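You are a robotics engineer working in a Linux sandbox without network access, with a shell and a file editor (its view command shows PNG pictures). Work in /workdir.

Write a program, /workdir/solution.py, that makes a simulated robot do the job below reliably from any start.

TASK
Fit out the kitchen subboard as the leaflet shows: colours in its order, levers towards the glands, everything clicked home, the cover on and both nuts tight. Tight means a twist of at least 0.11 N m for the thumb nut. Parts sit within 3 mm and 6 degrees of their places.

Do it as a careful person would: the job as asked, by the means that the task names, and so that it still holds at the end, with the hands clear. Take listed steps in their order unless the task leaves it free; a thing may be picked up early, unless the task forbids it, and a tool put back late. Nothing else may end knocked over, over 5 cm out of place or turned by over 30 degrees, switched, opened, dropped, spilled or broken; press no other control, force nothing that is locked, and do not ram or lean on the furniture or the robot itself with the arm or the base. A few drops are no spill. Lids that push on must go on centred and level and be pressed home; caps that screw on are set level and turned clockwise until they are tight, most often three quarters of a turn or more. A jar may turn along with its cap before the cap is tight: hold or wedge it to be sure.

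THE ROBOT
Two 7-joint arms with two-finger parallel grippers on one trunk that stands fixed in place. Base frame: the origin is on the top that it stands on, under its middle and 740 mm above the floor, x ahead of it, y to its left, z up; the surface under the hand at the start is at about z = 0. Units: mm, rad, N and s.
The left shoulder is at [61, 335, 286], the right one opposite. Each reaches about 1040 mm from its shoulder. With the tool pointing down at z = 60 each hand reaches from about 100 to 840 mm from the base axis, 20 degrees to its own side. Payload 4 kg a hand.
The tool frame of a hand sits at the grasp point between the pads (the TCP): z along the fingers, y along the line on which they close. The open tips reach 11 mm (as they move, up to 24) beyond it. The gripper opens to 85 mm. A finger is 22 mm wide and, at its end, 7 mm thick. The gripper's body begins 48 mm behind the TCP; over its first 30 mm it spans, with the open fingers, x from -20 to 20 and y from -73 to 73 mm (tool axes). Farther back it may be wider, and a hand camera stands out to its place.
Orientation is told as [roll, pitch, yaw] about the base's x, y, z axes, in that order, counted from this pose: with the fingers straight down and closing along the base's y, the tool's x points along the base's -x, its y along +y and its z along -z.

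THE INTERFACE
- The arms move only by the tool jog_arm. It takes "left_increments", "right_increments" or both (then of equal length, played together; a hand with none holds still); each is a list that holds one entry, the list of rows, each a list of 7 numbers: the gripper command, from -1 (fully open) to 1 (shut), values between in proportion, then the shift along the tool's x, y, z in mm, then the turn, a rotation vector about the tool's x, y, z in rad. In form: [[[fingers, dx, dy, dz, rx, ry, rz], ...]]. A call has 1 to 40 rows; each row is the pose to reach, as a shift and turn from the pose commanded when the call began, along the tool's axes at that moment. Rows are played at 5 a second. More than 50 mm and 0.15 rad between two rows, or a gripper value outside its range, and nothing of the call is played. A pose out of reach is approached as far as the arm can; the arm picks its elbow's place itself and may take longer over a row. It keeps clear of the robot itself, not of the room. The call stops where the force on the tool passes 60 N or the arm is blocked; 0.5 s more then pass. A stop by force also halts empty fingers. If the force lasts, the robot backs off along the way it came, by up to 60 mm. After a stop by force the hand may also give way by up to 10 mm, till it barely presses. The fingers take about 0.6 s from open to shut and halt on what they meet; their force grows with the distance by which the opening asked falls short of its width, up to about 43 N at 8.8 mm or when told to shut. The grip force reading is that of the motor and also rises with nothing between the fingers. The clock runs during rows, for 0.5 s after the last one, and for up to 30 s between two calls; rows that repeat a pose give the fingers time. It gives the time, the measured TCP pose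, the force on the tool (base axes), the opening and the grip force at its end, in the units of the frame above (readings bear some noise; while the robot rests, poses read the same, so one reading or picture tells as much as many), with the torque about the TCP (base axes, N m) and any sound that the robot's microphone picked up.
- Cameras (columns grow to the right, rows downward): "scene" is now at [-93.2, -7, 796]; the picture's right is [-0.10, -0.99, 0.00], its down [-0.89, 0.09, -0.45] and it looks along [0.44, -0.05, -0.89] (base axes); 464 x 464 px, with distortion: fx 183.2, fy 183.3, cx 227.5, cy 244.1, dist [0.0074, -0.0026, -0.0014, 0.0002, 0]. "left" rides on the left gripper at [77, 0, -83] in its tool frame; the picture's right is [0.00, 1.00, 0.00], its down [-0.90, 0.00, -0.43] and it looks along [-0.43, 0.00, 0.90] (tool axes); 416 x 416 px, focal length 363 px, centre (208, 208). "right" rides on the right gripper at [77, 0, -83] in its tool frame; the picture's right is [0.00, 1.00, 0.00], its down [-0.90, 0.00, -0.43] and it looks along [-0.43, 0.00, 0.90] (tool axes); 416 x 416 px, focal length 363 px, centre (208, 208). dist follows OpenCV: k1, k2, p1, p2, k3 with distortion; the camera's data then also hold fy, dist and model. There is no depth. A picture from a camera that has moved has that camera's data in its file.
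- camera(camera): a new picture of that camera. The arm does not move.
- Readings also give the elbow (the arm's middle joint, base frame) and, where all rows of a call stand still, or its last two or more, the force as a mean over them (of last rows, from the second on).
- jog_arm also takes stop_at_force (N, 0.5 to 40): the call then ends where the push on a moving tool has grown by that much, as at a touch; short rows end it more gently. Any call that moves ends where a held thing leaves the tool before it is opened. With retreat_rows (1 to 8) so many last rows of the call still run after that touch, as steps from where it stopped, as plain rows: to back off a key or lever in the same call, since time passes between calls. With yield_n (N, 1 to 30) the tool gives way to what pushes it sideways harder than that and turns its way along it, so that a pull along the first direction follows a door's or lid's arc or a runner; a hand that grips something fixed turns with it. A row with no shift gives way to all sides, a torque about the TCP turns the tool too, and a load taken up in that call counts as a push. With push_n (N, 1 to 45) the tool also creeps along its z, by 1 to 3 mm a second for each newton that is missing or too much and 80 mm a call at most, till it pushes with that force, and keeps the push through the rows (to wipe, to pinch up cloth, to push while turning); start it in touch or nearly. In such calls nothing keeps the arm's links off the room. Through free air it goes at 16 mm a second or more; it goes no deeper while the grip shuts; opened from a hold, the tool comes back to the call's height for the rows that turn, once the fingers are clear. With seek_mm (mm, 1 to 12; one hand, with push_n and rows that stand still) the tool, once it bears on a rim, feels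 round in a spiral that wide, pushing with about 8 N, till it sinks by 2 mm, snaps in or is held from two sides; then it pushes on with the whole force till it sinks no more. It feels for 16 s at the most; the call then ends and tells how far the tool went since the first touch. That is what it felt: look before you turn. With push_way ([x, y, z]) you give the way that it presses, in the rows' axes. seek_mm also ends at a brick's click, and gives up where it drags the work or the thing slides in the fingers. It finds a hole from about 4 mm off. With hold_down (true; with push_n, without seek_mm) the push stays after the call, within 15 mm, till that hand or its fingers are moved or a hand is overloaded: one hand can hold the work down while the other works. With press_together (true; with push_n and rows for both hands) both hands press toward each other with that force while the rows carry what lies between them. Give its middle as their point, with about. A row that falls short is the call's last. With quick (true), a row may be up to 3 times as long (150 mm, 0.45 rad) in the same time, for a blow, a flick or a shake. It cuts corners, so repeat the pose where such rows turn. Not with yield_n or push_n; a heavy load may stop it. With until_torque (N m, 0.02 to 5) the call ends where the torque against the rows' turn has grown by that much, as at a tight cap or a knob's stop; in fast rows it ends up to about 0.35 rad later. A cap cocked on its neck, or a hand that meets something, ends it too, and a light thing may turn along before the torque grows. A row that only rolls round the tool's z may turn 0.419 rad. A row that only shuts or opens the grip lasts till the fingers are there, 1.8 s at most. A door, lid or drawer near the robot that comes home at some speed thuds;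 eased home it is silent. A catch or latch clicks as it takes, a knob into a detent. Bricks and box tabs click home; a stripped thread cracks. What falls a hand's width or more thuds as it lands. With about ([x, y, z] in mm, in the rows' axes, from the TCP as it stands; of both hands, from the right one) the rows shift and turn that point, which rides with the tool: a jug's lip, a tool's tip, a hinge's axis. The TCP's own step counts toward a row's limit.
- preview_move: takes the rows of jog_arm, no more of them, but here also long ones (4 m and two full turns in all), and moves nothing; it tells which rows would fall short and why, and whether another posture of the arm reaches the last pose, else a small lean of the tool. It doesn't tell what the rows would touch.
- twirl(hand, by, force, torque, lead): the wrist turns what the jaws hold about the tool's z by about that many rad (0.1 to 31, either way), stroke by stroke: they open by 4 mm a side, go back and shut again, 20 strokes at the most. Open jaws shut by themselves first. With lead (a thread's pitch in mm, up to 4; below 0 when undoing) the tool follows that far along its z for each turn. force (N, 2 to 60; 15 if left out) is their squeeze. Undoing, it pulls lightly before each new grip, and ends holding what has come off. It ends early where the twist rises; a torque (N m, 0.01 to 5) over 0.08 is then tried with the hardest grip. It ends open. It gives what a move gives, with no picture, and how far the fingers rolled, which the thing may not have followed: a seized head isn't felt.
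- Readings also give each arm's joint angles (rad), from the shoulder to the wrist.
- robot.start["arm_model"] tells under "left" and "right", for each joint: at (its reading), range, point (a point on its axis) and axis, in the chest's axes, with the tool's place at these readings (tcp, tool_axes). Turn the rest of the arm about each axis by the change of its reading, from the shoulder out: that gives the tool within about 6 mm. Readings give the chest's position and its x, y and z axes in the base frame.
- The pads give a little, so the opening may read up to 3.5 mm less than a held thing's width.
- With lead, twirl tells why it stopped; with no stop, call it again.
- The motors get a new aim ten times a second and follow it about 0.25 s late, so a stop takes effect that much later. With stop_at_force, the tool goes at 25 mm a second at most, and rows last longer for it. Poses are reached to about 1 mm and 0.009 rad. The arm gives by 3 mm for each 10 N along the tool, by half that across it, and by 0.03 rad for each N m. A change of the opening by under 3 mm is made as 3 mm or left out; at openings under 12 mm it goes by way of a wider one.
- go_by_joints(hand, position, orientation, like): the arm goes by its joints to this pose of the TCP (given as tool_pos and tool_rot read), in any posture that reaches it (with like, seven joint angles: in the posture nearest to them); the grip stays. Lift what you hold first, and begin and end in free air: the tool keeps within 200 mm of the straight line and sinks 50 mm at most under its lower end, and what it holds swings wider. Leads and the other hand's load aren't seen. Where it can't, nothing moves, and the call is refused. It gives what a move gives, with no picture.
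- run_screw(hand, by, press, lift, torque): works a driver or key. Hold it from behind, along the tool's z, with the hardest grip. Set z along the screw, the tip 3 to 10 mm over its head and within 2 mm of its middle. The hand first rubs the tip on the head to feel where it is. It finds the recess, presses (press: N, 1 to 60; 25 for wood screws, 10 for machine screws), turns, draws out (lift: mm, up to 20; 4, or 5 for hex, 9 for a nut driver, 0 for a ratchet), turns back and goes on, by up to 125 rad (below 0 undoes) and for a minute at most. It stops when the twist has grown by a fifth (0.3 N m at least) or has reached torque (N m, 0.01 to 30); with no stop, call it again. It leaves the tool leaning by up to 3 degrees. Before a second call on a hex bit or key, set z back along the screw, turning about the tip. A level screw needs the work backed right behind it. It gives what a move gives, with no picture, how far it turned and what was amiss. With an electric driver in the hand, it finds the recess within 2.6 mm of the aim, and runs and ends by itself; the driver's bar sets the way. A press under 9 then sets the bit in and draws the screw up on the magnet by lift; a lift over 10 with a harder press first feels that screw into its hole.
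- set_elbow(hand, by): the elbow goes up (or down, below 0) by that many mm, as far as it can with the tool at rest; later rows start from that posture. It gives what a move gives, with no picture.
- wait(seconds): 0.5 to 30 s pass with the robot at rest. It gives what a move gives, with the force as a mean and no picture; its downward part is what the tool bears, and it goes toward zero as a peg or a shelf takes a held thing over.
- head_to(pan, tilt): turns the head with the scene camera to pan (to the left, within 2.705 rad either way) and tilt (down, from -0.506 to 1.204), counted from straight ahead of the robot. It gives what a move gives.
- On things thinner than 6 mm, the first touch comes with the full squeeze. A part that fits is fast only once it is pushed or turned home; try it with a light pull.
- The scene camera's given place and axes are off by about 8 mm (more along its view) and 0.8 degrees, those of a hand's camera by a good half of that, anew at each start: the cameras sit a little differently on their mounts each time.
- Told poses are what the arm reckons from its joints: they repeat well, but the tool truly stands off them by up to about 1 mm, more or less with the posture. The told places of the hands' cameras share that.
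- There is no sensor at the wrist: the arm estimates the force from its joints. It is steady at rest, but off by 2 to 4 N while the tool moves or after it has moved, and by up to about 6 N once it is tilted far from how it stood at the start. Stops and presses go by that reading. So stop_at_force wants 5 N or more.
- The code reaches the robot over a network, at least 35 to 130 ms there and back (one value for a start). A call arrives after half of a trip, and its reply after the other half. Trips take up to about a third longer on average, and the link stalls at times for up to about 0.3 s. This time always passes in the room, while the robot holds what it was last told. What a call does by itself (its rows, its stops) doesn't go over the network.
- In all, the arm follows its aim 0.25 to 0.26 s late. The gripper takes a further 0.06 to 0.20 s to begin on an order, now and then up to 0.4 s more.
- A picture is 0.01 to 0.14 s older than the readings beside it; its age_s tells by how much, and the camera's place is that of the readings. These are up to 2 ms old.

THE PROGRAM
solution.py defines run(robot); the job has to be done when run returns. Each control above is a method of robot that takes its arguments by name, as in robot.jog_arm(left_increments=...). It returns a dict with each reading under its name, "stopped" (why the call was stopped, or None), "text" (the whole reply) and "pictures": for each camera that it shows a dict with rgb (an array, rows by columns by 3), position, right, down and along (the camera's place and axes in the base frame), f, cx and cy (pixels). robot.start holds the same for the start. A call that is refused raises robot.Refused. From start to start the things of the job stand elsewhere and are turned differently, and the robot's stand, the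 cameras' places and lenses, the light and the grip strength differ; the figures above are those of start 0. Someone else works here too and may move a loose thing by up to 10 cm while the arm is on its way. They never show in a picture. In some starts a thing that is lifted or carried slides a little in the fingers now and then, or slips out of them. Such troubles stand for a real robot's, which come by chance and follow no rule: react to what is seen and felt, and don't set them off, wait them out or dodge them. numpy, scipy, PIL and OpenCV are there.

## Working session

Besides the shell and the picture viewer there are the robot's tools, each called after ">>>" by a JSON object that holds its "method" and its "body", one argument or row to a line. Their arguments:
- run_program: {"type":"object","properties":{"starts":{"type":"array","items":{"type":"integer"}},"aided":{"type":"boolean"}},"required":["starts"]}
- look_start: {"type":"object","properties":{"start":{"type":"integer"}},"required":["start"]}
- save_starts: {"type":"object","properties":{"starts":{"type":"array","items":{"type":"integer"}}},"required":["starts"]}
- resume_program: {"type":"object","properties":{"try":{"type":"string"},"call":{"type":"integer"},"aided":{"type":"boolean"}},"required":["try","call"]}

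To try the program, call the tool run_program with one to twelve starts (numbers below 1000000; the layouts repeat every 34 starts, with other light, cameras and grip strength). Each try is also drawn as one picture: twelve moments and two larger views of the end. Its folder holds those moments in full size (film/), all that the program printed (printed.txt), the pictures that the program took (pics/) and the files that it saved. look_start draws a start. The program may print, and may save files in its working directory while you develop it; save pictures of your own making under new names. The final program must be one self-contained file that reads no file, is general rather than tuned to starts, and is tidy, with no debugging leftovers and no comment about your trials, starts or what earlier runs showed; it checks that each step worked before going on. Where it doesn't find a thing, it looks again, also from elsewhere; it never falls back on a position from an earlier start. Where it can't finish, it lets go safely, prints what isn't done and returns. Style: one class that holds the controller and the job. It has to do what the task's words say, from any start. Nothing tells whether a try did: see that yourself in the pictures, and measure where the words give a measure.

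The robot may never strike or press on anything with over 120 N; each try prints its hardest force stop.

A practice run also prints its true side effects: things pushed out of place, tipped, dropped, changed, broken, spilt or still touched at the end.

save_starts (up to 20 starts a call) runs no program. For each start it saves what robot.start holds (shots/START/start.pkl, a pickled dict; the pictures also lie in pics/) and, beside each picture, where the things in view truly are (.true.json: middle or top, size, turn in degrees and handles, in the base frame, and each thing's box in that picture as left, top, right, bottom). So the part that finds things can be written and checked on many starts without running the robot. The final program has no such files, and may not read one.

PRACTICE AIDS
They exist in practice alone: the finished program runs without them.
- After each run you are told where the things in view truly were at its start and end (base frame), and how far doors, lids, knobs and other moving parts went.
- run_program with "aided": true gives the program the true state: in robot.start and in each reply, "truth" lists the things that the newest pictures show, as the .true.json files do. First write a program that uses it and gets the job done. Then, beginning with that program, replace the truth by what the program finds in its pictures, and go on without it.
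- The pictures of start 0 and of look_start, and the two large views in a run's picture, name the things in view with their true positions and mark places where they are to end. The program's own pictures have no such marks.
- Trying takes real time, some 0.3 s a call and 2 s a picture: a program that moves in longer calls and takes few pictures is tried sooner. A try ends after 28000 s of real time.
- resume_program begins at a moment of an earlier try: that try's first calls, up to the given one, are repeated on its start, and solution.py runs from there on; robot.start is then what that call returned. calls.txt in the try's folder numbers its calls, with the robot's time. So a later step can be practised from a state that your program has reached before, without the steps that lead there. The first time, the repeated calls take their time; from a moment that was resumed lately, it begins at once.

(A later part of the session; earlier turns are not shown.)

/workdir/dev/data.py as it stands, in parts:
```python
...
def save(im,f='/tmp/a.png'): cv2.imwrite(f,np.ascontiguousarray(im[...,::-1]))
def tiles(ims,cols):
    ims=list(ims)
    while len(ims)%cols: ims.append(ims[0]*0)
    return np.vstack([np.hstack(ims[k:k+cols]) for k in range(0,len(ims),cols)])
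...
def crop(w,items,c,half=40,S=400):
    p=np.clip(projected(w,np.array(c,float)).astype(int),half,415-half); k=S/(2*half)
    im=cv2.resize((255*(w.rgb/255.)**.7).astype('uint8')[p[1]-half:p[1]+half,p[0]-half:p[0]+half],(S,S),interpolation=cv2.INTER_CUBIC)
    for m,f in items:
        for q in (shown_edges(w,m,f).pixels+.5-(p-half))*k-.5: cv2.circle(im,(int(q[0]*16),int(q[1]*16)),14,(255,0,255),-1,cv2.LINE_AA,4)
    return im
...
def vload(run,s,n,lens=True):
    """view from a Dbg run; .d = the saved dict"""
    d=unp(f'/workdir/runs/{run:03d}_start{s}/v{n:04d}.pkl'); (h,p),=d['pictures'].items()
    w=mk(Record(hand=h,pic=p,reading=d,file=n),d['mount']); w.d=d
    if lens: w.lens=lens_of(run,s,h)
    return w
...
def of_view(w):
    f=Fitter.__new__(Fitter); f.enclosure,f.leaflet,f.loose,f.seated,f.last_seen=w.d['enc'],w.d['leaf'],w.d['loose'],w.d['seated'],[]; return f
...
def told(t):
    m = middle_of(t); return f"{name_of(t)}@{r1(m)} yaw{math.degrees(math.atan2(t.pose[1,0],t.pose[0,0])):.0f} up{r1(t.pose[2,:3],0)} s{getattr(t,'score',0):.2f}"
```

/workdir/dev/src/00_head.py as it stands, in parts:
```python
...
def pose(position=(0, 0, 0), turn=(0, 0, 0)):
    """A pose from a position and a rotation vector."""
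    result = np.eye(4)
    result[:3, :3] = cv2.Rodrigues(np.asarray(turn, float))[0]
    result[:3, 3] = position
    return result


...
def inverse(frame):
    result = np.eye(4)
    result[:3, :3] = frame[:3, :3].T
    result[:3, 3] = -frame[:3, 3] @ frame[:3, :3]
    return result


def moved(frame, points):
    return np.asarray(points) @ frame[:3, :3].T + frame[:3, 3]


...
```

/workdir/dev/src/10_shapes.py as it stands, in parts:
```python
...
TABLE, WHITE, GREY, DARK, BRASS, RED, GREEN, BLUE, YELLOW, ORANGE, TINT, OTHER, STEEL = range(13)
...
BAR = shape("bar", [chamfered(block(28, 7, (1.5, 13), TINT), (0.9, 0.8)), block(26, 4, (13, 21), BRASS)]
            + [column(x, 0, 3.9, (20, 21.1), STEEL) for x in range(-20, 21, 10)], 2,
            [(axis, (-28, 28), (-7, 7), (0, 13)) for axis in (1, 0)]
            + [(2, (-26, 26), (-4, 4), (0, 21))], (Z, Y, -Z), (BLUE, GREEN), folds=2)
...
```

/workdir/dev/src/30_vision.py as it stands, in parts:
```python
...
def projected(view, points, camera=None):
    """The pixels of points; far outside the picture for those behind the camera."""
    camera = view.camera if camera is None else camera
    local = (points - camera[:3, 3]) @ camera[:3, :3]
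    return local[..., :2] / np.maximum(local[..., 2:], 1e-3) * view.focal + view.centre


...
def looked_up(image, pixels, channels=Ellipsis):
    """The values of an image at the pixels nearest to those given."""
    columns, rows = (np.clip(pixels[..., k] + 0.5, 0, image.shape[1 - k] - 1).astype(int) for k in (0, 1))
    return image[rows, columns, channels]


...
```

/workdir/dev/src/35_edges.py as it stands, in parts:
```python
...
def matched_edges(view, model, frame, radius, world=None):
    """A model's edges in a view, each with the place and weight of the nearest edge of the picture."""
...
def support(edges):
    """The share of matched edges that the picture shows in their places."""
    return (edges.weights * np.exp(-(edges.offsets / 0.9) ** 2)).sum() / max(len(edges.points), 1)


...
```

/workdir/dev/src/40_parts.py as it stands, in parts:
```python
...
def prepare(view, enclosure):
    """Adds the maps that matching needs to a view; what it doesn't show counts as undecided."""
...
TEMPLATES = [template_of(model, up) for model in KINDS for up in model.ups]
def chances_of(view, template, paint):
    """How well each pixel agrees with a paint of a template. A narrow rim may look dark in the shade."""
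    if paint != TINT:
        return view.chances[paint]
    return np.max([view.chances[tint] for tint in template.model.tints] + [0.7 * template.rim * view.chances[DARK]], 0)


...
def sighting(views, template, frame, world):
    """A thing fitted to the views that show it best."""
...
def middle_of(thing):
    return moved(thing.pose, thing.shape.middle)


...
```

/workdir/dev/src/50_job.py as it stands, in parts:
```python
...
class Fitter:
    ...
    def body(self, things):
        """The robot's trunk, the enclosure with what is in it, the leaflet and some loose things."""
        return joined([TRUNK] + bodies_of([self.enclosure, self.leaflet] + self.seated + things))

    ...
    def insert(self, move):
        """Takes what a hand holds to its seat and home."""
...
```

View /tmp/a.png

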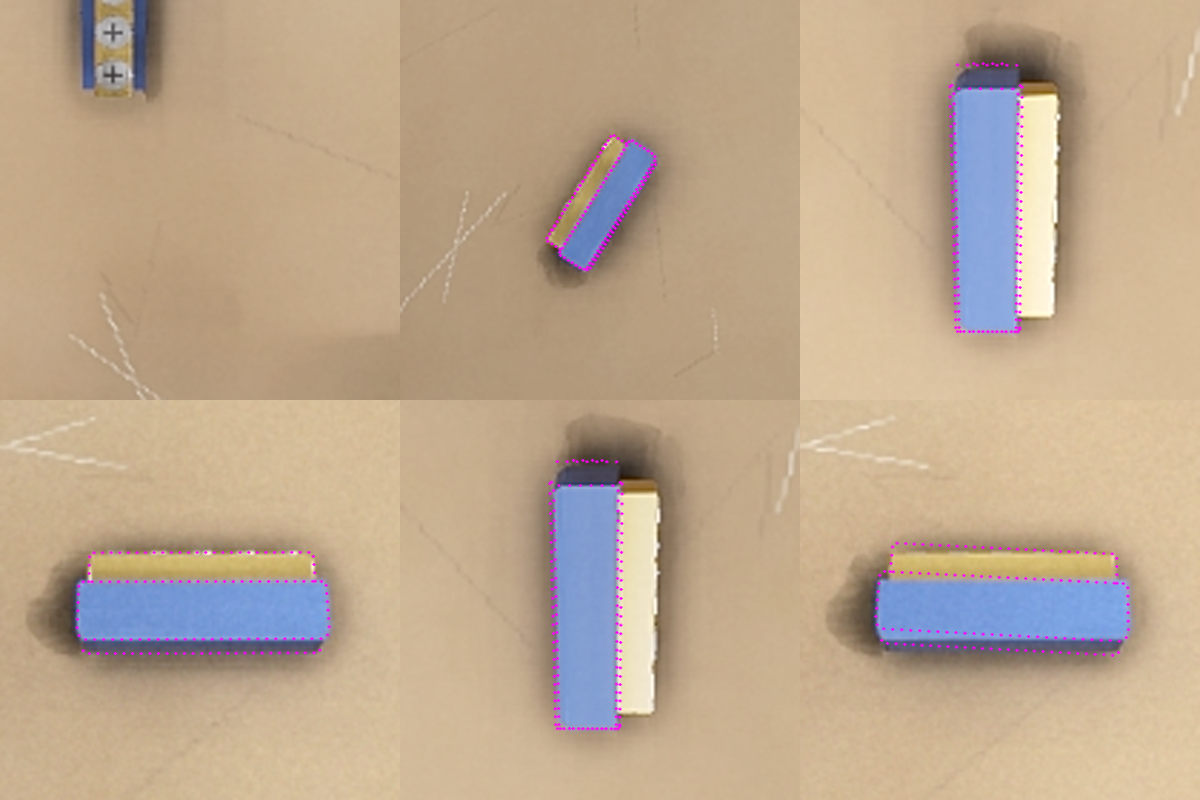

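```bash
cd /workdir/dev; export OMP_NUM_THREADS=1; cat > /tmp/t2.py <<'E'
import sys; sys.path.insert(0,'/workdir/dev')
from data import *
ims=[]
for n in (109,113,125,147):
    w=vload(31,54,n); f=of_view(w); prepare(w,f.enclosure.pose)
    t=[t for t in (f.loose if n<140 else vload(31,54,140).d['loose']) if t.shape is BAR and t.tint==BLUE][0]
    t.template=[x for x in TEMPLATES if x.model is BAR and x.frame[2,:3]@t.pose[2,:3]>.9][0]
    s=sighting([w],t.template,t.pose,f.body([])); print(n,told(t),'->',told(s),'support',support(matched_edges(w,BAR,s.pose,2)))
    for paint,pts in t.template.patches.items():
        px=projected(w,moved(s.pose@inverse(t.template.frame),pts)); print('   ',paint,len(px),np.median(looked_up(w.rgb,px),0),np.median(looked_up(w.tones,px),0),'chance',looked_up(chances_of(w,t.template,paint),px).mean().round(2),'table',looked_up(w.chances[TABLE],px).mean().round(2))
    ims.append(crop(w,[(BAR,s.pose)],middle_of(t),70,300))
save(tiles(ims,4))
E
python3 /tmp/t2.py | sed 's/\.0\b//g;s/, /,/g'; grep -B22 -A12 "TROUBLE the red module didn't\|TROUBLE the arm didn't" ../runs/031_start56/log.txt | sed -e 's/\.0\b//g' -e 's/, /,/g' | cut -c1-170 | head -75
```

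```text
109 blue bar@[586.1,-280.4,10.6] yaw60 up[0,0,1] s1.00 -> bar@[584.9,-280.6,10.5] yaw60 up[0,-0,1] s0.16 support 0.5180787388679905
    10 40 [94.  74.5 59. ] [ 0.18 -0.17 -0.58] chance 0.18 table 0.46
    12 40 [147.  141.5 138.5] [ 0.03  0.   -0.03] chance 0.84 table 0
113 blue bar@[588.4,-282.6,10.5] yaw59 up[-0,-0,1] s0.47 -> blue bar@[587,-281.8,10.5] yaw60 up[0,-0,1] s0.75 support 0.9144520054928611
    10 40 [33.  44.  80.5] [-0.23  0.52 -0.97] chance 1 table 0
    12 40 [127.  125.5 127. ] [ 0.01  0.01 -0.21] chance 0.89 table 0
125 blue bar@[601,-217.4,7] yaw87 up[0,1,0] s0.59 -> blue bar@[600.7,-217.4,7] yaw87 up[-0,1,0] s0.28 support 0.8950145043997467
    4 40 [249.  232.5 182. ] [ 0.09 -0.25  0.26] chance 0.15 table 0.78
    10 40 [105.5 139.  208. ] [-0.23  0.37 -0.14] chance 1 table 0
147 blue bar@[600.7,-217,7] yaw88 up[-0,1,0] s0.70 -> blue bar@[600.2,-217.1,7] yaw88 up[-0,1,0] s0.67 support 0.820713539941706
    4 40 [183.  149.5  78. ] [ 0.19 -0.66 -0.2 ] chance 0.91 table 0.07
    10 40 [ 89.  131.  209.5] [-0.34  0.45 -0.15] chance 1 table 0
   119 t317 l go_  {'dq': 0.14} -> [36.1,613.8,339.9] F [0,0,0] w 36.8
   120 t320 r go_  {'dq': 0.01} -> [334.5,-528.1,231.4] F [-3,1,1] w 85.2
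   121 t323 r go_  {'dq': 0.02} -> [426.5,-249.8,127.1] F [-2,1,2] w 85.2
   122 picture right
    again green bar@[428.2,-218.9,7] yaw1 up[0,1,0] s1.00 shift [1.2,0.7,-0]
   123 t324 r jog 2r [0,0,0]  -> [426.7,-250.3,127.5] F [-2,1,2] w 72.4
   124 t330 r jog 7r [31.4,-1.8,100.4] {'stop_at_force': 10} -> [428.5,-227.9,25.1] F [-1,1,2] w 72.4
   125 t331 r jog 2r [0,0,0]  -> [428.5,-227.9,25.3] F [-1,1,2] w 56
   126 picture right
    measure shift [-0.17,0.03,0] turn [0,0,-0] support 0.84
   127 t333 r jog 7r [-52.9,0.1,-90.3]  -> [428.6,-227.4,130.3] F [-2,1,0] w 56
   128 t340 r go_  {'dq': 0.01} -> [224.4,-48.2,200.4] F [-1,0,0] w 56
   129 t343 r go_  {'dq': 0.16} -> [19.6,-76.3,254.3] F [-0,1,0] w 56
   130 t345 r go_  {'dq': 0.09} -> [-61.7,-184.1,299.4] F [-1,0,-0] w 56
   131 t347 r go_  {'dq': 0.06} -> [-151.1,-76.3,168.8] F [-1,-0,1] w 56
   132 t353 r go_  {'dq': 0.01} -> [-245.9,39.2,199.7] F [-2,-1,0] w 56
   REFUSED go_by_joints it found no way there; nothing moved
   133 t355 r go_  {'dq': 0.01} -> [-125.1,128.4,135.3] F [-3,-1,0] w 56
   REFUSED go_by_joints it found no way there; nothing moved
   REFUSED go_by_joints it found no way there; nothing moved
   134 t356 r go_  {'dq': 0.01} -> [-102.1,154.4,129.9] F [-2,-0,0] w 56
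   REFUSED go_by_joints it found no way there; nothing moved
TROUBLE the arm didn't get where it should
   135 t360 r go_  {'dq': 0.01} -> [-29.4,170.4,124.5] F [-2,1,-1] w 56
   136 picture right
    measure shift [-0,-0,-0] turn [0,-0,0] support 0.7
   137 t366 r jog 7r [-83.4,-0.2,49.1] {'stop_at_force': 10} -> [-29.1,170.6,28.1] F [-3,0,0] w 56
   138 t367 r jog 2r [-13.9,-0,8.1] {'stop_at_force': 7} -> [-29.5,171.3,19.9] F [-2,1,0] w 56 stopped=stopped in row 2 (right hand): the force on the tool changed by as 
    over [0.7,-0.36,-1.8] [-0,-0.1,-0.1]
   139 t368 r jog 2r [0,0,0]  -> [-29.5,171.3,19.9] F [-2,1,0] w 72.4
   140 t370 r jog 6r [70.5,0.6,-86.8]  -> [-63.1,150.6,124.9] F [-3,0,0] w 72.4
ATTEMPT call 140 step 1 green bar t370 cpu 80
 PICK right green bar@[-13.8,179.5,10.6] yaw120 up[0,0,1] s1.00 w14 tilt 0>0 cost 12 open 30 SEAT
   141 t371 r jog 2r [0,0,0]  -> [-63.2,150.8,124.7] F [-3,-0,0] w 85.2
   142 t380 r go_  {'dq': 0.03} -> [-222.5,26.4,181.9] F [-2,0,-0] w 85.2
--
    measure shift [1.48,-0,-0.45] turn [-0,4.2,0] support 0.4
    enclosure [-0.05,-0.11,0] [-0,-0,-0.09]
    settle [-3.8,0.5,-1.6] [0,3.6,-0.1]
   335 t738 l jog 2r [1.5,-0.4,-3.1] {'stop_at_force': 10} -> [326.1,63.9,85.2] F [0,-1,-2] w 44.8
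    settle [-2.4,-0.1,0.9] [0.1,0.5,-0.1]
   336 t739 l jog 2r [-1.9,0.2,0.3] {'stop_at_force': 10} -> [326.2,62,83.4] F [1,-2,-1] w 44.8
   337 t740 l jog 2r [-1.9,0,9.5] {'stop_at_force': 7} -> [326.4,63.1,77.7] F [1,-0,-1] w 44.8 stopped=stopped in row 2 (left hand): the force on the tool changed by as m
    over [-1.08,0.29,1.21] [0.1,0.1,-0.1]
   338 t743 l jog 9r [0,0,0] {'push_n': 15} -> [326.9,61.9,76.8] F [-3,2,14] w 44.8
    over [1.49,0.45,0.55] [-0.1,0.6,0.1]
   339 t745 l jog 9r [0,0,0] {'push_n': 25} -> [327.2,60.3,75.8] F [-5,-1,23] w 44.8
    over [3.09,0.9,-0.45] [-0,0.6,0]
   340 t748 l jog 9r [0,0,0] {'push_n': 35} -> [327.1,59.9,75.7] F [-8,-0,35] w 44.8
    over [3.56,0.87,-0.57] [0.1,0.5,0]
   341 t750 l jog 9r [0,0,0] {'push_n': 45} -> [327,59.4,75.7] F [-8,1,45] w 44.8
    over [3.85,0.7,-0.49] [-0,0.7,0]
   342 t752 l jog 7r [-0.6,-0,2.9]  -> [327.1,58.1,75.3] F [-9,-0,50] w 44.8
   343 t753 l jog 2r [2.9,0,-13.1]  -> [326.8,58.9,75.3] F [-2,-4,21] w 44.8
   344 t754 l jog 2r [1.1,0,-5.5]  -> [326.7,59.4,76] F [-2,-5,8] w 44.8
   345 t755 l jog 2r [0.4,0,-2.1]  -> [326.7,59.4,76.1] F [-2,-5,4] w 44.8
    over [5.18,0.48,-0.59] [0.1,-0.4,0]
   346 t756 l jog 2r [1.7,0,-8.4]  -> [326.9,60,82.9] F [0,-4,-2] w 44.8
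TROUBLE the red module didn't go in
   347 t758 l jog 8r [19.1,-0.2,-89.9]  -> [325.4,62.2,174] F [1,-0,-2] w 44.8
   348 t762 l go_  {'dq': 0.04} -> [545.1,354.5,174.6] F [0,-1,-1] w 44.8
   349 t768 l jog 7r [-20,-0,94.7] {'stop_at_force': 10} -> [545.2,354.7,77.6] F [1,-1,-1] w 44.8
   350 t769 l jog 3r [-6.4,0,30.3] {'stop_at_force': 7} -> [545.8,354.7,69.2] F [-1,-1,-2] w 44.8 stopped=stopped in row 2 (left hand): the force on the tool changed by a
    over [-0.19,0.57,-2.6] [0.1,0,-0.1]
   352 t772 l jog 2r [0,0,0]  -> [546,354.6,69.2] F [-0,-1,0] w 61.2
   353 t773 l jog 4r [3.2,-0.2,-60.4]  -> [545.5,345.2,129.1] F [-1,-1,1] w 61.2
SEARCH call 353 ['red module'] [[546,381,2]]
   354 t774 l jog 2r [0,0,0]  -> [545.6,345.2,129] F [-1,-1,1] w 85.2
   355 t777 l go_  {'dq': 0.02} -> [528.8,405.9,333.1] F [1,-1,1] w 85.2
   356 picture left
    new red module@[545.1,381.6,38] yaw-90 up[-0,-0,1] s0.66
```

View /tmp/a.png

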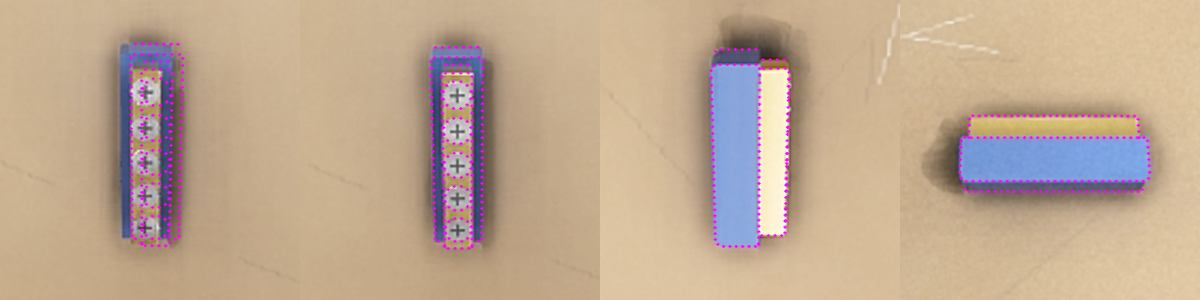

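```bash
cd /workdir; ls dev dev/src runs | head -120; wc -l dev/src/*.py; cat build.sh; df -h . | tail -1
```

```text
dev:
at.sh
ba.py
base.py
cal.pk
crop.py
data.py
drops.py
e1.py
e2.py
e3.py
e4.py
ed.py
enc.pk
held_cases.pk
keep
layout1.pk
layout10.pk
layout12.pk
layout13.pk
layout15.pk
layout17.pk
layout18.pk
layout2.pk
layout5.pk
layout6.pk
layout8.pk
layout9.pk
m_enc.py
m_parts.py
m_small.py
meas.py
mk_held.py
mont.py
ms.sh
old
pfit.py
plan_all.sh
src
src_bak1
src_bak2
src_bak3
src_bak4
src_bak5
src_bak6
sum.sh
t_a.py
t_all.py
t_bar.py
t_block.py
t_cal.py
t_click.py
t_cloud.py
t_col.py
t_col2.py
t_crop.py
t_det.py
t_e.py
t_f.py
t_false.py
t_fingers.py
t_fingers.sh
t_flat.py
t_flip.py
t_free.py
t_g.py
t_gland.py
t_glimpse.py
t_held.py
t_leaf.py
t_level.py
t_looks.py
t_map.py
t_meas.py
t_meas2.py
t_nut.py
t_nut2.py
t_nut3.py
t_one.py
t_parts.py
t_plan.py
t_press.py
t_replay.py
t_route.py
t_show.py
t_slides.py
t_smap.py
t_stray.py
t_stray2.py
t_tone.py
t_touch.py
t_ver.py
t_why.py
t_x.py
tail.py
tidy.py
unused.py

dev/src:
00_head.py
10_shapes.py
20_robot.py
30_vision.py
35_edges.py
40_parts.py
42_strays.py
45_grasps.py
50_job.py

runs:
002_start1
003_start0
004_start0
005_start0
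006_start0
007_start0
008_start0
009_start0
010_start0
011_start0
   207 dev/src/00_head.py
   129 dev/src/10_shapes.py
   105 dev/src/20_robot.py
   110 dev/src/30_vision.py
   235 dev/src/35_edges.py
   320 dev/src/40_parts.py
   124 dev/src/42_strays.py
   147 dev/src/45_grasps.py
   995 dev/src/50_job.py
  2372 total
#!/bin/bash
# usage: build.sh [until_step] [resume_state] [patch]
cd /workdir; cat dev/src/*.py dev/tail.py > solution.py
printf 'UNTIL = %s\nRESUME = "%s"\nPATCH = """%s"""\n' "${1:-0}" "${2:+/workdir/$2}" "$3" >> solution.py
python3 -c "import ast;ast.parse(open('/workdir/solution.py').read())"
/dev/vda        252G   63G   19G  78% /
```

```bash
cd /workdir; cat dev/src/00_head.py dev/src/30_vision.py
```

```text
"""Fits out the kitchen subboard: bars, glands, rail modules, end bracket, cover and nuts.

The head camera finds the enclosure and the leaflet. Each hand camera is calibrated on the
enclosure and then finds the parts by matching their shapes. Every part is looked at closely,
stood up or moved to an open spot if need be, measured in the fingers, fitted by touch and checked.

Lengths are in mm and poses are 4 x 4 matrices, in the base frame unless said otherwise. The
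enclosure's own frame has x along the rail, y from the glands to the bar holders, and z up.
"""
import itertools
import math
from contextlib import suppress
from functools import lru_cache
from types import SimpleNamespace as Record

import cv2
import numpy as np
from scipy.ndimage import maximum_filter1d
from scipy.sparse.csgraph import dijkstra
from scipy.spatial.distance import cdist
from scipy.spatial.transform import Rotation

# ------------------------------------------------------------------------------------- geometry

X, Y, Z = np.eye(3)
TOOL_DOWN = np.diag([-1.0, 1.0, -1.0, 1.0])
MOST_PLANES = 14


def pose(position=(0, 0, 0), turn=(0, 0, 0)):
    """A pose from a position and a rotation vector."""
    result = np.eye(4)
    result[:3, :3] = cv2.Rodrigues(np.asarray(turn, float))[0]
    result[:3, 3] = position
    return result


def turned(axis, angle):
    return pose(turn=axis * angle)


def inverse(frame):
    result = np.eye(4)
    result[:3, :3] = frame[:3, :3].T
    result[:3, 3] = -frame[:3, 3] @ frame[:3, :3]
    return result


def moved(frame, points):
    return np.asarray(points) @ frame[:3, :3].T + frame[:3, 3]


def turn_of(frame):
    return Rotation.from_matrix(frame[:3, :3]).as_rotvec()


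def apart(first, second):
    """The distance and the angle between two poses."""
    cosine = (np.sum(first[:3, :3] * second[:3, :3]) - 1) / 2
    return math.dist(first[:3, 3], second[:3, 3]), math.acos(min(1.0, max(-1.0, cosine)))


def wrapped(angle):
    return (angle + math.pi) % math.tau - math.pi


def between(start, end, step, angle_step=0.14):
    """Poses on the straight way from one pose to another, without the first."""
    distance, angle = apart(start, end)
    count = max(1, math.ceil(max(distance / step, angle / angle_step)))
    shift, turn = (end - start)[:3, 3], turn_of(inverse(start) @ end)
    return [pose(share * shift) @ start @ pose(turn=share * turn) for share in np.arange(1, count + 1) / count]


def grid(*axes):
    return np.stack(np.meshgrid(*axes, indexing="ij"), -1).reshape(-1, len(axes))


def prism(outline, span, paint, axis=2):
    """A solid: the convex hull of an outline, drawn out along an axis."""
    ring = cv2.convexHull(np.float32(outline))[:, 0].astype(float)
    order = ([2, 0, 1], [0, 2, 1], [0, 1, 2])[axis]
    low, high = (np.c_[ring, np.full(len(ring), end)][:, order] for end in sorted(span))
    middle, along = (low + high).mean(0) / 2, np.eye(3)[axis]
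    normals = np.vstack([-along, along, np.cross(np.roll(low, -1, 0) - low, along)])
    anchors = np.vstack([low[0], high[0], low])
    normals *= np.sign(((anchors - middle) * normals).sum(1))[:, None]
    normals /= np.linalg.norm(normals, axis=1)[:, None]
    bevels = np.delete(np.vstack([np.eye(3), -np.eye(3)]), (axis, axis + 3), 0)
    planes = np.vstack([np.c_[normals, (normals * anchors).sum(1)], np.c_[bevels, (low @ bevels.T).max(0)]])
    edges = np.stack([np.vstack([low, high, low]),
                      np.vstack([np.roll(low, -1, 0), np.roll(high, -1, 0), high])], 1)
    return Record(planes=planes, corners=np.vstack([low, high]), edges=edges, paint=paint)


def block(x, y, z, paint):
    """A solid box. Each side is a pair of limits, or a number for a span around zero."""
    x, y, z = (side if isinstance(side, tuple) else (-side, side) for side in (x, y, z))
    return prism(list(itertools.product(x, y)), z, paint)


def chamfered(solid, insets):
    """A box that tapers from its underside down to z = 0, by some insets in x and y."""
    ring = solid.corners[:4]
    foot = (ring - np.sign(ring - ring.mean(0)) * (*insets, 0)) * (1, 1, 0)
    normals = np.cross(np.roll(foot, -1, 0) - foot, ring - foot)
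    normals *= -np.sign(normals[:, 2:]) / np.linalg.norm(normals, axis=1)[:, None]
    edges = np.stack([np.vstack([foot, foot]), np.vstack([np.roll(foot, -1, 0), ring])], 1)
    return Record(planes=np.vstack([(0, 0, -1, 0), solid.planes[1:], np.c_[normals, (normals * foot).sum(1)]]),
                  corners=np.vstack([foot, solid.corners]), edges=np.vstack([edges, solid.edges]), paint=solid.paint)


def column(x, y, radius, z, paint):
    angles = np.arange(12) * math.tau / 12
    return prism(np.c_[x + radius * np.cos(angles), y + radius * np.sin(angles)], z, paint)


def body_of(solids):
    """Solids stacked into arrays for casting rays."""
    centres = np.array([solid.corners.mean(0) for solid in solids])
    return Record(
        planes=np.array([np.resize(solid.planes, (MOST_PLANES, 4)) for solid in solids]),
        paints=np.array([solid.paint for solid in solids]), centres=centres,
        radii=np.array([np.linalg.norm(solid.corners - centre, axis=1).max()
                        for solid, centre in zip(solids, centres)]))


def placed(frame, body):
    normals = body.planes[..., :3] @ frame[:3, :3].T
    planes = np.dstack([normals, body.planes[..., 3] + normals @ frame[:3, 3]])
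    return Record(planes=planes, paints=body.paints, centres=moved(frame, body.centres),
                  radii=body.radii)


def grown(body, margin):
    return Record(planes=body.planes + (0, 0, 0, margin), paints=body.paints, centres=body.centres,
                  radii=body.radii + 2 * margin)


def joined(bodies):
    return Record(**{name: np.concatenate([getattr(body, name) for body in bodies])
                     for name in ("planes", "paints", "centres", "radii")})


def beam(start, end, radius):
    """A round bar between two points, as a body."""
    way = np.subtract(end, start)
    length = np.linalg.norm(way)
    axis = np.cross(Z, way) + 1e-9 * X
    frame = pose(start, axis / np.linalg.norm(axis) * math.acos(way[2] / length))
    return placed(frame, body_of([column(0, 0, radius, (0, length), OTHER)]))


def cast(body, origins, rays, margin=0.0):
    """Where unit rays first meet a body grown by a margin: distance, paint and face normal."""
    origins, rays = np.broadcast_arrays(origins, rays)
    ahead = rays @ body.centres.T - (rays * origins).sum(1)[:, None]
    squared = (body.centres ** 2).sum(1) - 2 * origins @ body.centres.T
    squared += (origins ** 2).sum(1)[:, None] - ahead ** 2
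    ray, solid = np.nonzero(squared < (body.radii + 2 * margin + 0.1) ** 2)
    planes = body.planes[solid]
    slope = np.einsum("nkj,nj->nk", planes[..., :3], rays[ray])
    slope[abs(slope) < 1e-9] = 1e-9
    steps = (planes[..., 3] + margin - np.einsum("nkj,nj->nk", planes[..., :3], origins[ray])) / slope
    entries = np.where(slope < 0, steps, -np.inf)
    entry, leave = entries.max(1), np.where(slope > 0, steps, np.inf).min(1)
    hits = np.nonzero((entry < leave) & (leave > 0))[0]
    hits = hits[np.argsort(-entry[hits])]
    distance, paint = np.full(len(rays), 1e6), np.full(len(rays), TABLE)
    normal = np.zeros((len(rays), 3))
    distance[ray[hits]] = np.maximum(entry[hits], 0)
    paint[ray[hits]] = body.paints[solid[hits]]
    normal[ray[hits]] = planes[hits, entries[hits].argmax(1), :3]
    return distance, paint, normal


def gaps(body, points, reach=30.0):
    """How far each point is from a body, up to reach; below zero inside it."""
    squared = (points ** 2).sum(1)[:, None] - 2 * points @ body.centres.T + (body.centres ** 2).sum(1)
    point, solid = np.nonzero(squared < (body.radii + reach) ** 2)
    planes = body.planes[solid]
    beyond = np.einsum("nkj,nj->nk", planes[..., :3], points[point]) - planes[..., 3]
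    result = np.full(len(points), float(reach))
    np.minimum.at(result, point, beyond.max(1))
    return result


def heights(body, points, margin):
    """How high a body grown by a margin reaches over or under each point; 0 on the bare table."""
    return np.maximum(2000 - cast(body, points * (1, 1, 0) + 2000 * Z, -Z, margin)[0], 0)


def along_edges(solids, spacing):
    """Points spread along the edges of solids, and the edges' directions there."""
    edges = np.vstack([solid.edges for solid in solids])
    ways = edges[:, 1] - edges[:, 0]
    lengths = np.linalg.norm(ways, axis=1)
    counts = np.round(lengths / spacing + 0.25).astype(int)
    index = np.repeat(np.arange(len(edges)), counts)
    shares = np.concatenate([(np.arange(count) + 0.5) / max(count, 1) for count in counts])
    return edges[index, 0] + ways[index] * shares[:, None], ways[index] / lengths[index, None]


def outline_points(solids, spacing):
    return np.vstack([along_edges(solids, spacing)[0]] + [solid.corners for solid in solids])


# ---------------------------------------------------------------------------------------- vision

NOMINAL_MOUNT = pose((77, 0, -83), -0.4445 * Y) @ turned(Z, math.pi / 2)


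def view_of(picture):
    """A picture without distortion, with its camera's told pose and where it is overexposed."""
    camera = pose(picture["position"])
    axes = np.transpose([picture["right"], picture["down"], picture["along"]])
    camera[:3, :3] = Rotation.from_matrix(axes).as_matrix()
    focal = np.array([picture["f"], picture.get("fy", picture["f"])])
    centre = np.array([picture["cx"], picture["cy"]]) - 0.5
    rgb = np.ascontiguousarray(picture["rgb"], np.uint8)
    if "dist" in picture:
        lens = np.array([[focal[0], 0, centre[0]], [0, focal[1], centre[1]], [0, 0, 1]])
        rgb = cv2.undistort(rgb, lens, np.array(picture["dist"], float))
    clipped = cv2.GaussianBlur(rgb, (0, 0), 0.6) > 246
    washed_out = (cv2.erode(np.uint8(clipped.all(2)), None) > 0) & (clipped.any(2).mean() > 0.3)
    return Record(camera=camera, focal=focal, centre=centre, rgb=rgb, size=np.array(rgb.shape[1::-1]),
                  clipped=clipped, washed_out=washed_out)


def projected(view, points, camera=None):
    """The pixels of points; far outside the picture for those behind the camera."""
    camera = view.camera if camera is None else camera
    local = (points - camera[:3, 3]) @ camera[:3, :3]
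    return local[..., :2] / np.maximum(local[..., 2:], 1e-3) * view.focal + view.centre


def rays_through(view, pixels, camera=None):
    camera = view.camera if camera is None else camera
    rays = np.c_[(pixels - view.centre) / view.focal, np.ones(len(pixels))] @ camera[:3, :3].T
    return rays / np.linalg.norm(rays, axis=1)[:, None]


def within(view, pixels, border=0):
    return ((pixels >= border) & (pixels <= view.size - 1 - border)).all(-1)


def looked_up(image, pixels, channels=Ellipsis):
    """The values of an image at the pixels nearest to those given."""
    columns, rows = (np.clip(pixels[..., k] + 0.5, 0, image.shape[1 - k] - 1).astype(int) for k in (0, 1))
    return image[rows, columns, channels]


def laid_out(view, points, places, frame=np.eye(4)):
    """The pixels of model points, for each of the places (x, y, yaw) in a frame that it may lie at."""
    lens = np.diag([*view.focal, 1.0])
    lens[:2, 2] = view.centre
    x, y, z, origin = (lens @ (inverse(view.camera) @ frame)[:3]).T[:, :, None]
    cosine, sine = np.cos(places[:, 2]), np.sin(places[:, 2])
    columns = (cosine * x + sine * y, cosine * y - sine * x, z, origin + places[:, 0] * x + places[:, 1] * y)
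    image = np.float32(np.dstack(np.broadcast_arrays(*columns))) @ np.float32(np.c_[points, np.ones(len(points))].T)
    return np.moveaxis(image[:2] / np.maximum(image[2], 1e-3), 0, 2)


def on_table(place):
    return pose((place[0], place[1], 0), place[2] * Z)


def overview(view):
    """How colourless and how light each pixel is, compared with the table ahead of the robot."""
    logs = np.log(view.rgb + np.float32(8))
    warmth, light = logs[..., 0] - logs[..., 2], logs.mean(2)
    ahead = projected(view, grid(np.arange(100, 500, 8), np.arange(-400, 400, 8), [0]))
    table = looked_up(warmth, ahead) > np.percentile(looked_up(warmth, ahead), 40)
    warmth, light = (image - np.median(looked_up(image, ahead[table])) for image in (warmth, light))
    return np.clip(-2 * warmth, 0, 1), light


def spot_enclosure(view):
    """The pose of the enclosure in a head picture; it may be back to front."""
    plain, light = overview(view)
    pattern = np.ones((49, 69), np.float32)
    pattern[5:-5, 5:-5] = 0
    pattern /= -pattern.sum()
    pattern[8:-8, 8:-8] = 1 / (33 * 53)
    steps = np.arange(-900.0, 901, 5)
    found = []
    for yaw in np.radians(np.arange(0, 180, 2.5)):
        points = moved(turned(Z, yaw), np.dstack([*np.meshgrid(steps, steps), np.full((361, 361), 20)]))
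        pixels = projected(view, points)
        score, glare = (cv2.matchTemplate(looked_up(image, pixels), pattern, cv2.TM_CCORR)
                        for image in (plain, light))
        score -= 0.6 * np.maximum(glare, 0)
        score[points[24:-24, 34:-34, 0] < 100] = -1
        row, across = np.unravel_index(score.argmax(), score.shape)
        found.append((score.max(), *points[row + 24, across + 34, :2], yaw))
    return on_table(max(found)[1:])


def spot_leaflet(view, enclosure):
    """The score and the pose of the leaflet behind the enclosure in a head picture."""
    plain, light = overview(view)
    white = plain * np.clip(1 + 1.5 * light, 0, 1)
    slope = np.array([[1, 0, 0], [0, 0.49, 0.87]])
    across, up = np.linspace(-190, 190, 16), np.linspace(15, 290, 10)
    inner = np.vstack([grid(across, [8, 150, 296]), grid([-202, 202], up)]) @ slope
    outer = np.vstack([grid(across, [-12], [0]), np.vstack([grid(across, [316]), grid([-222, 222], up)]) @ slope])
    best = (-1, None)
    for yaw in np.radians(np.arange(-24, 25, 2)):
        places = grid(np.arange(-180, 181, 6), np.arange(90, 280, 6), [yaw])
        inside, outside = (looked_up(white, laid_out(view, points, places, enclosure))
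                           for points in (inner, outer))
        scores = inside.mean(1) - outside.mean(1)
        if scores.max() > best[0]:
            best = (scores.max(), enclosure @ on_table(places[scores.argmax()]))
    return best
```

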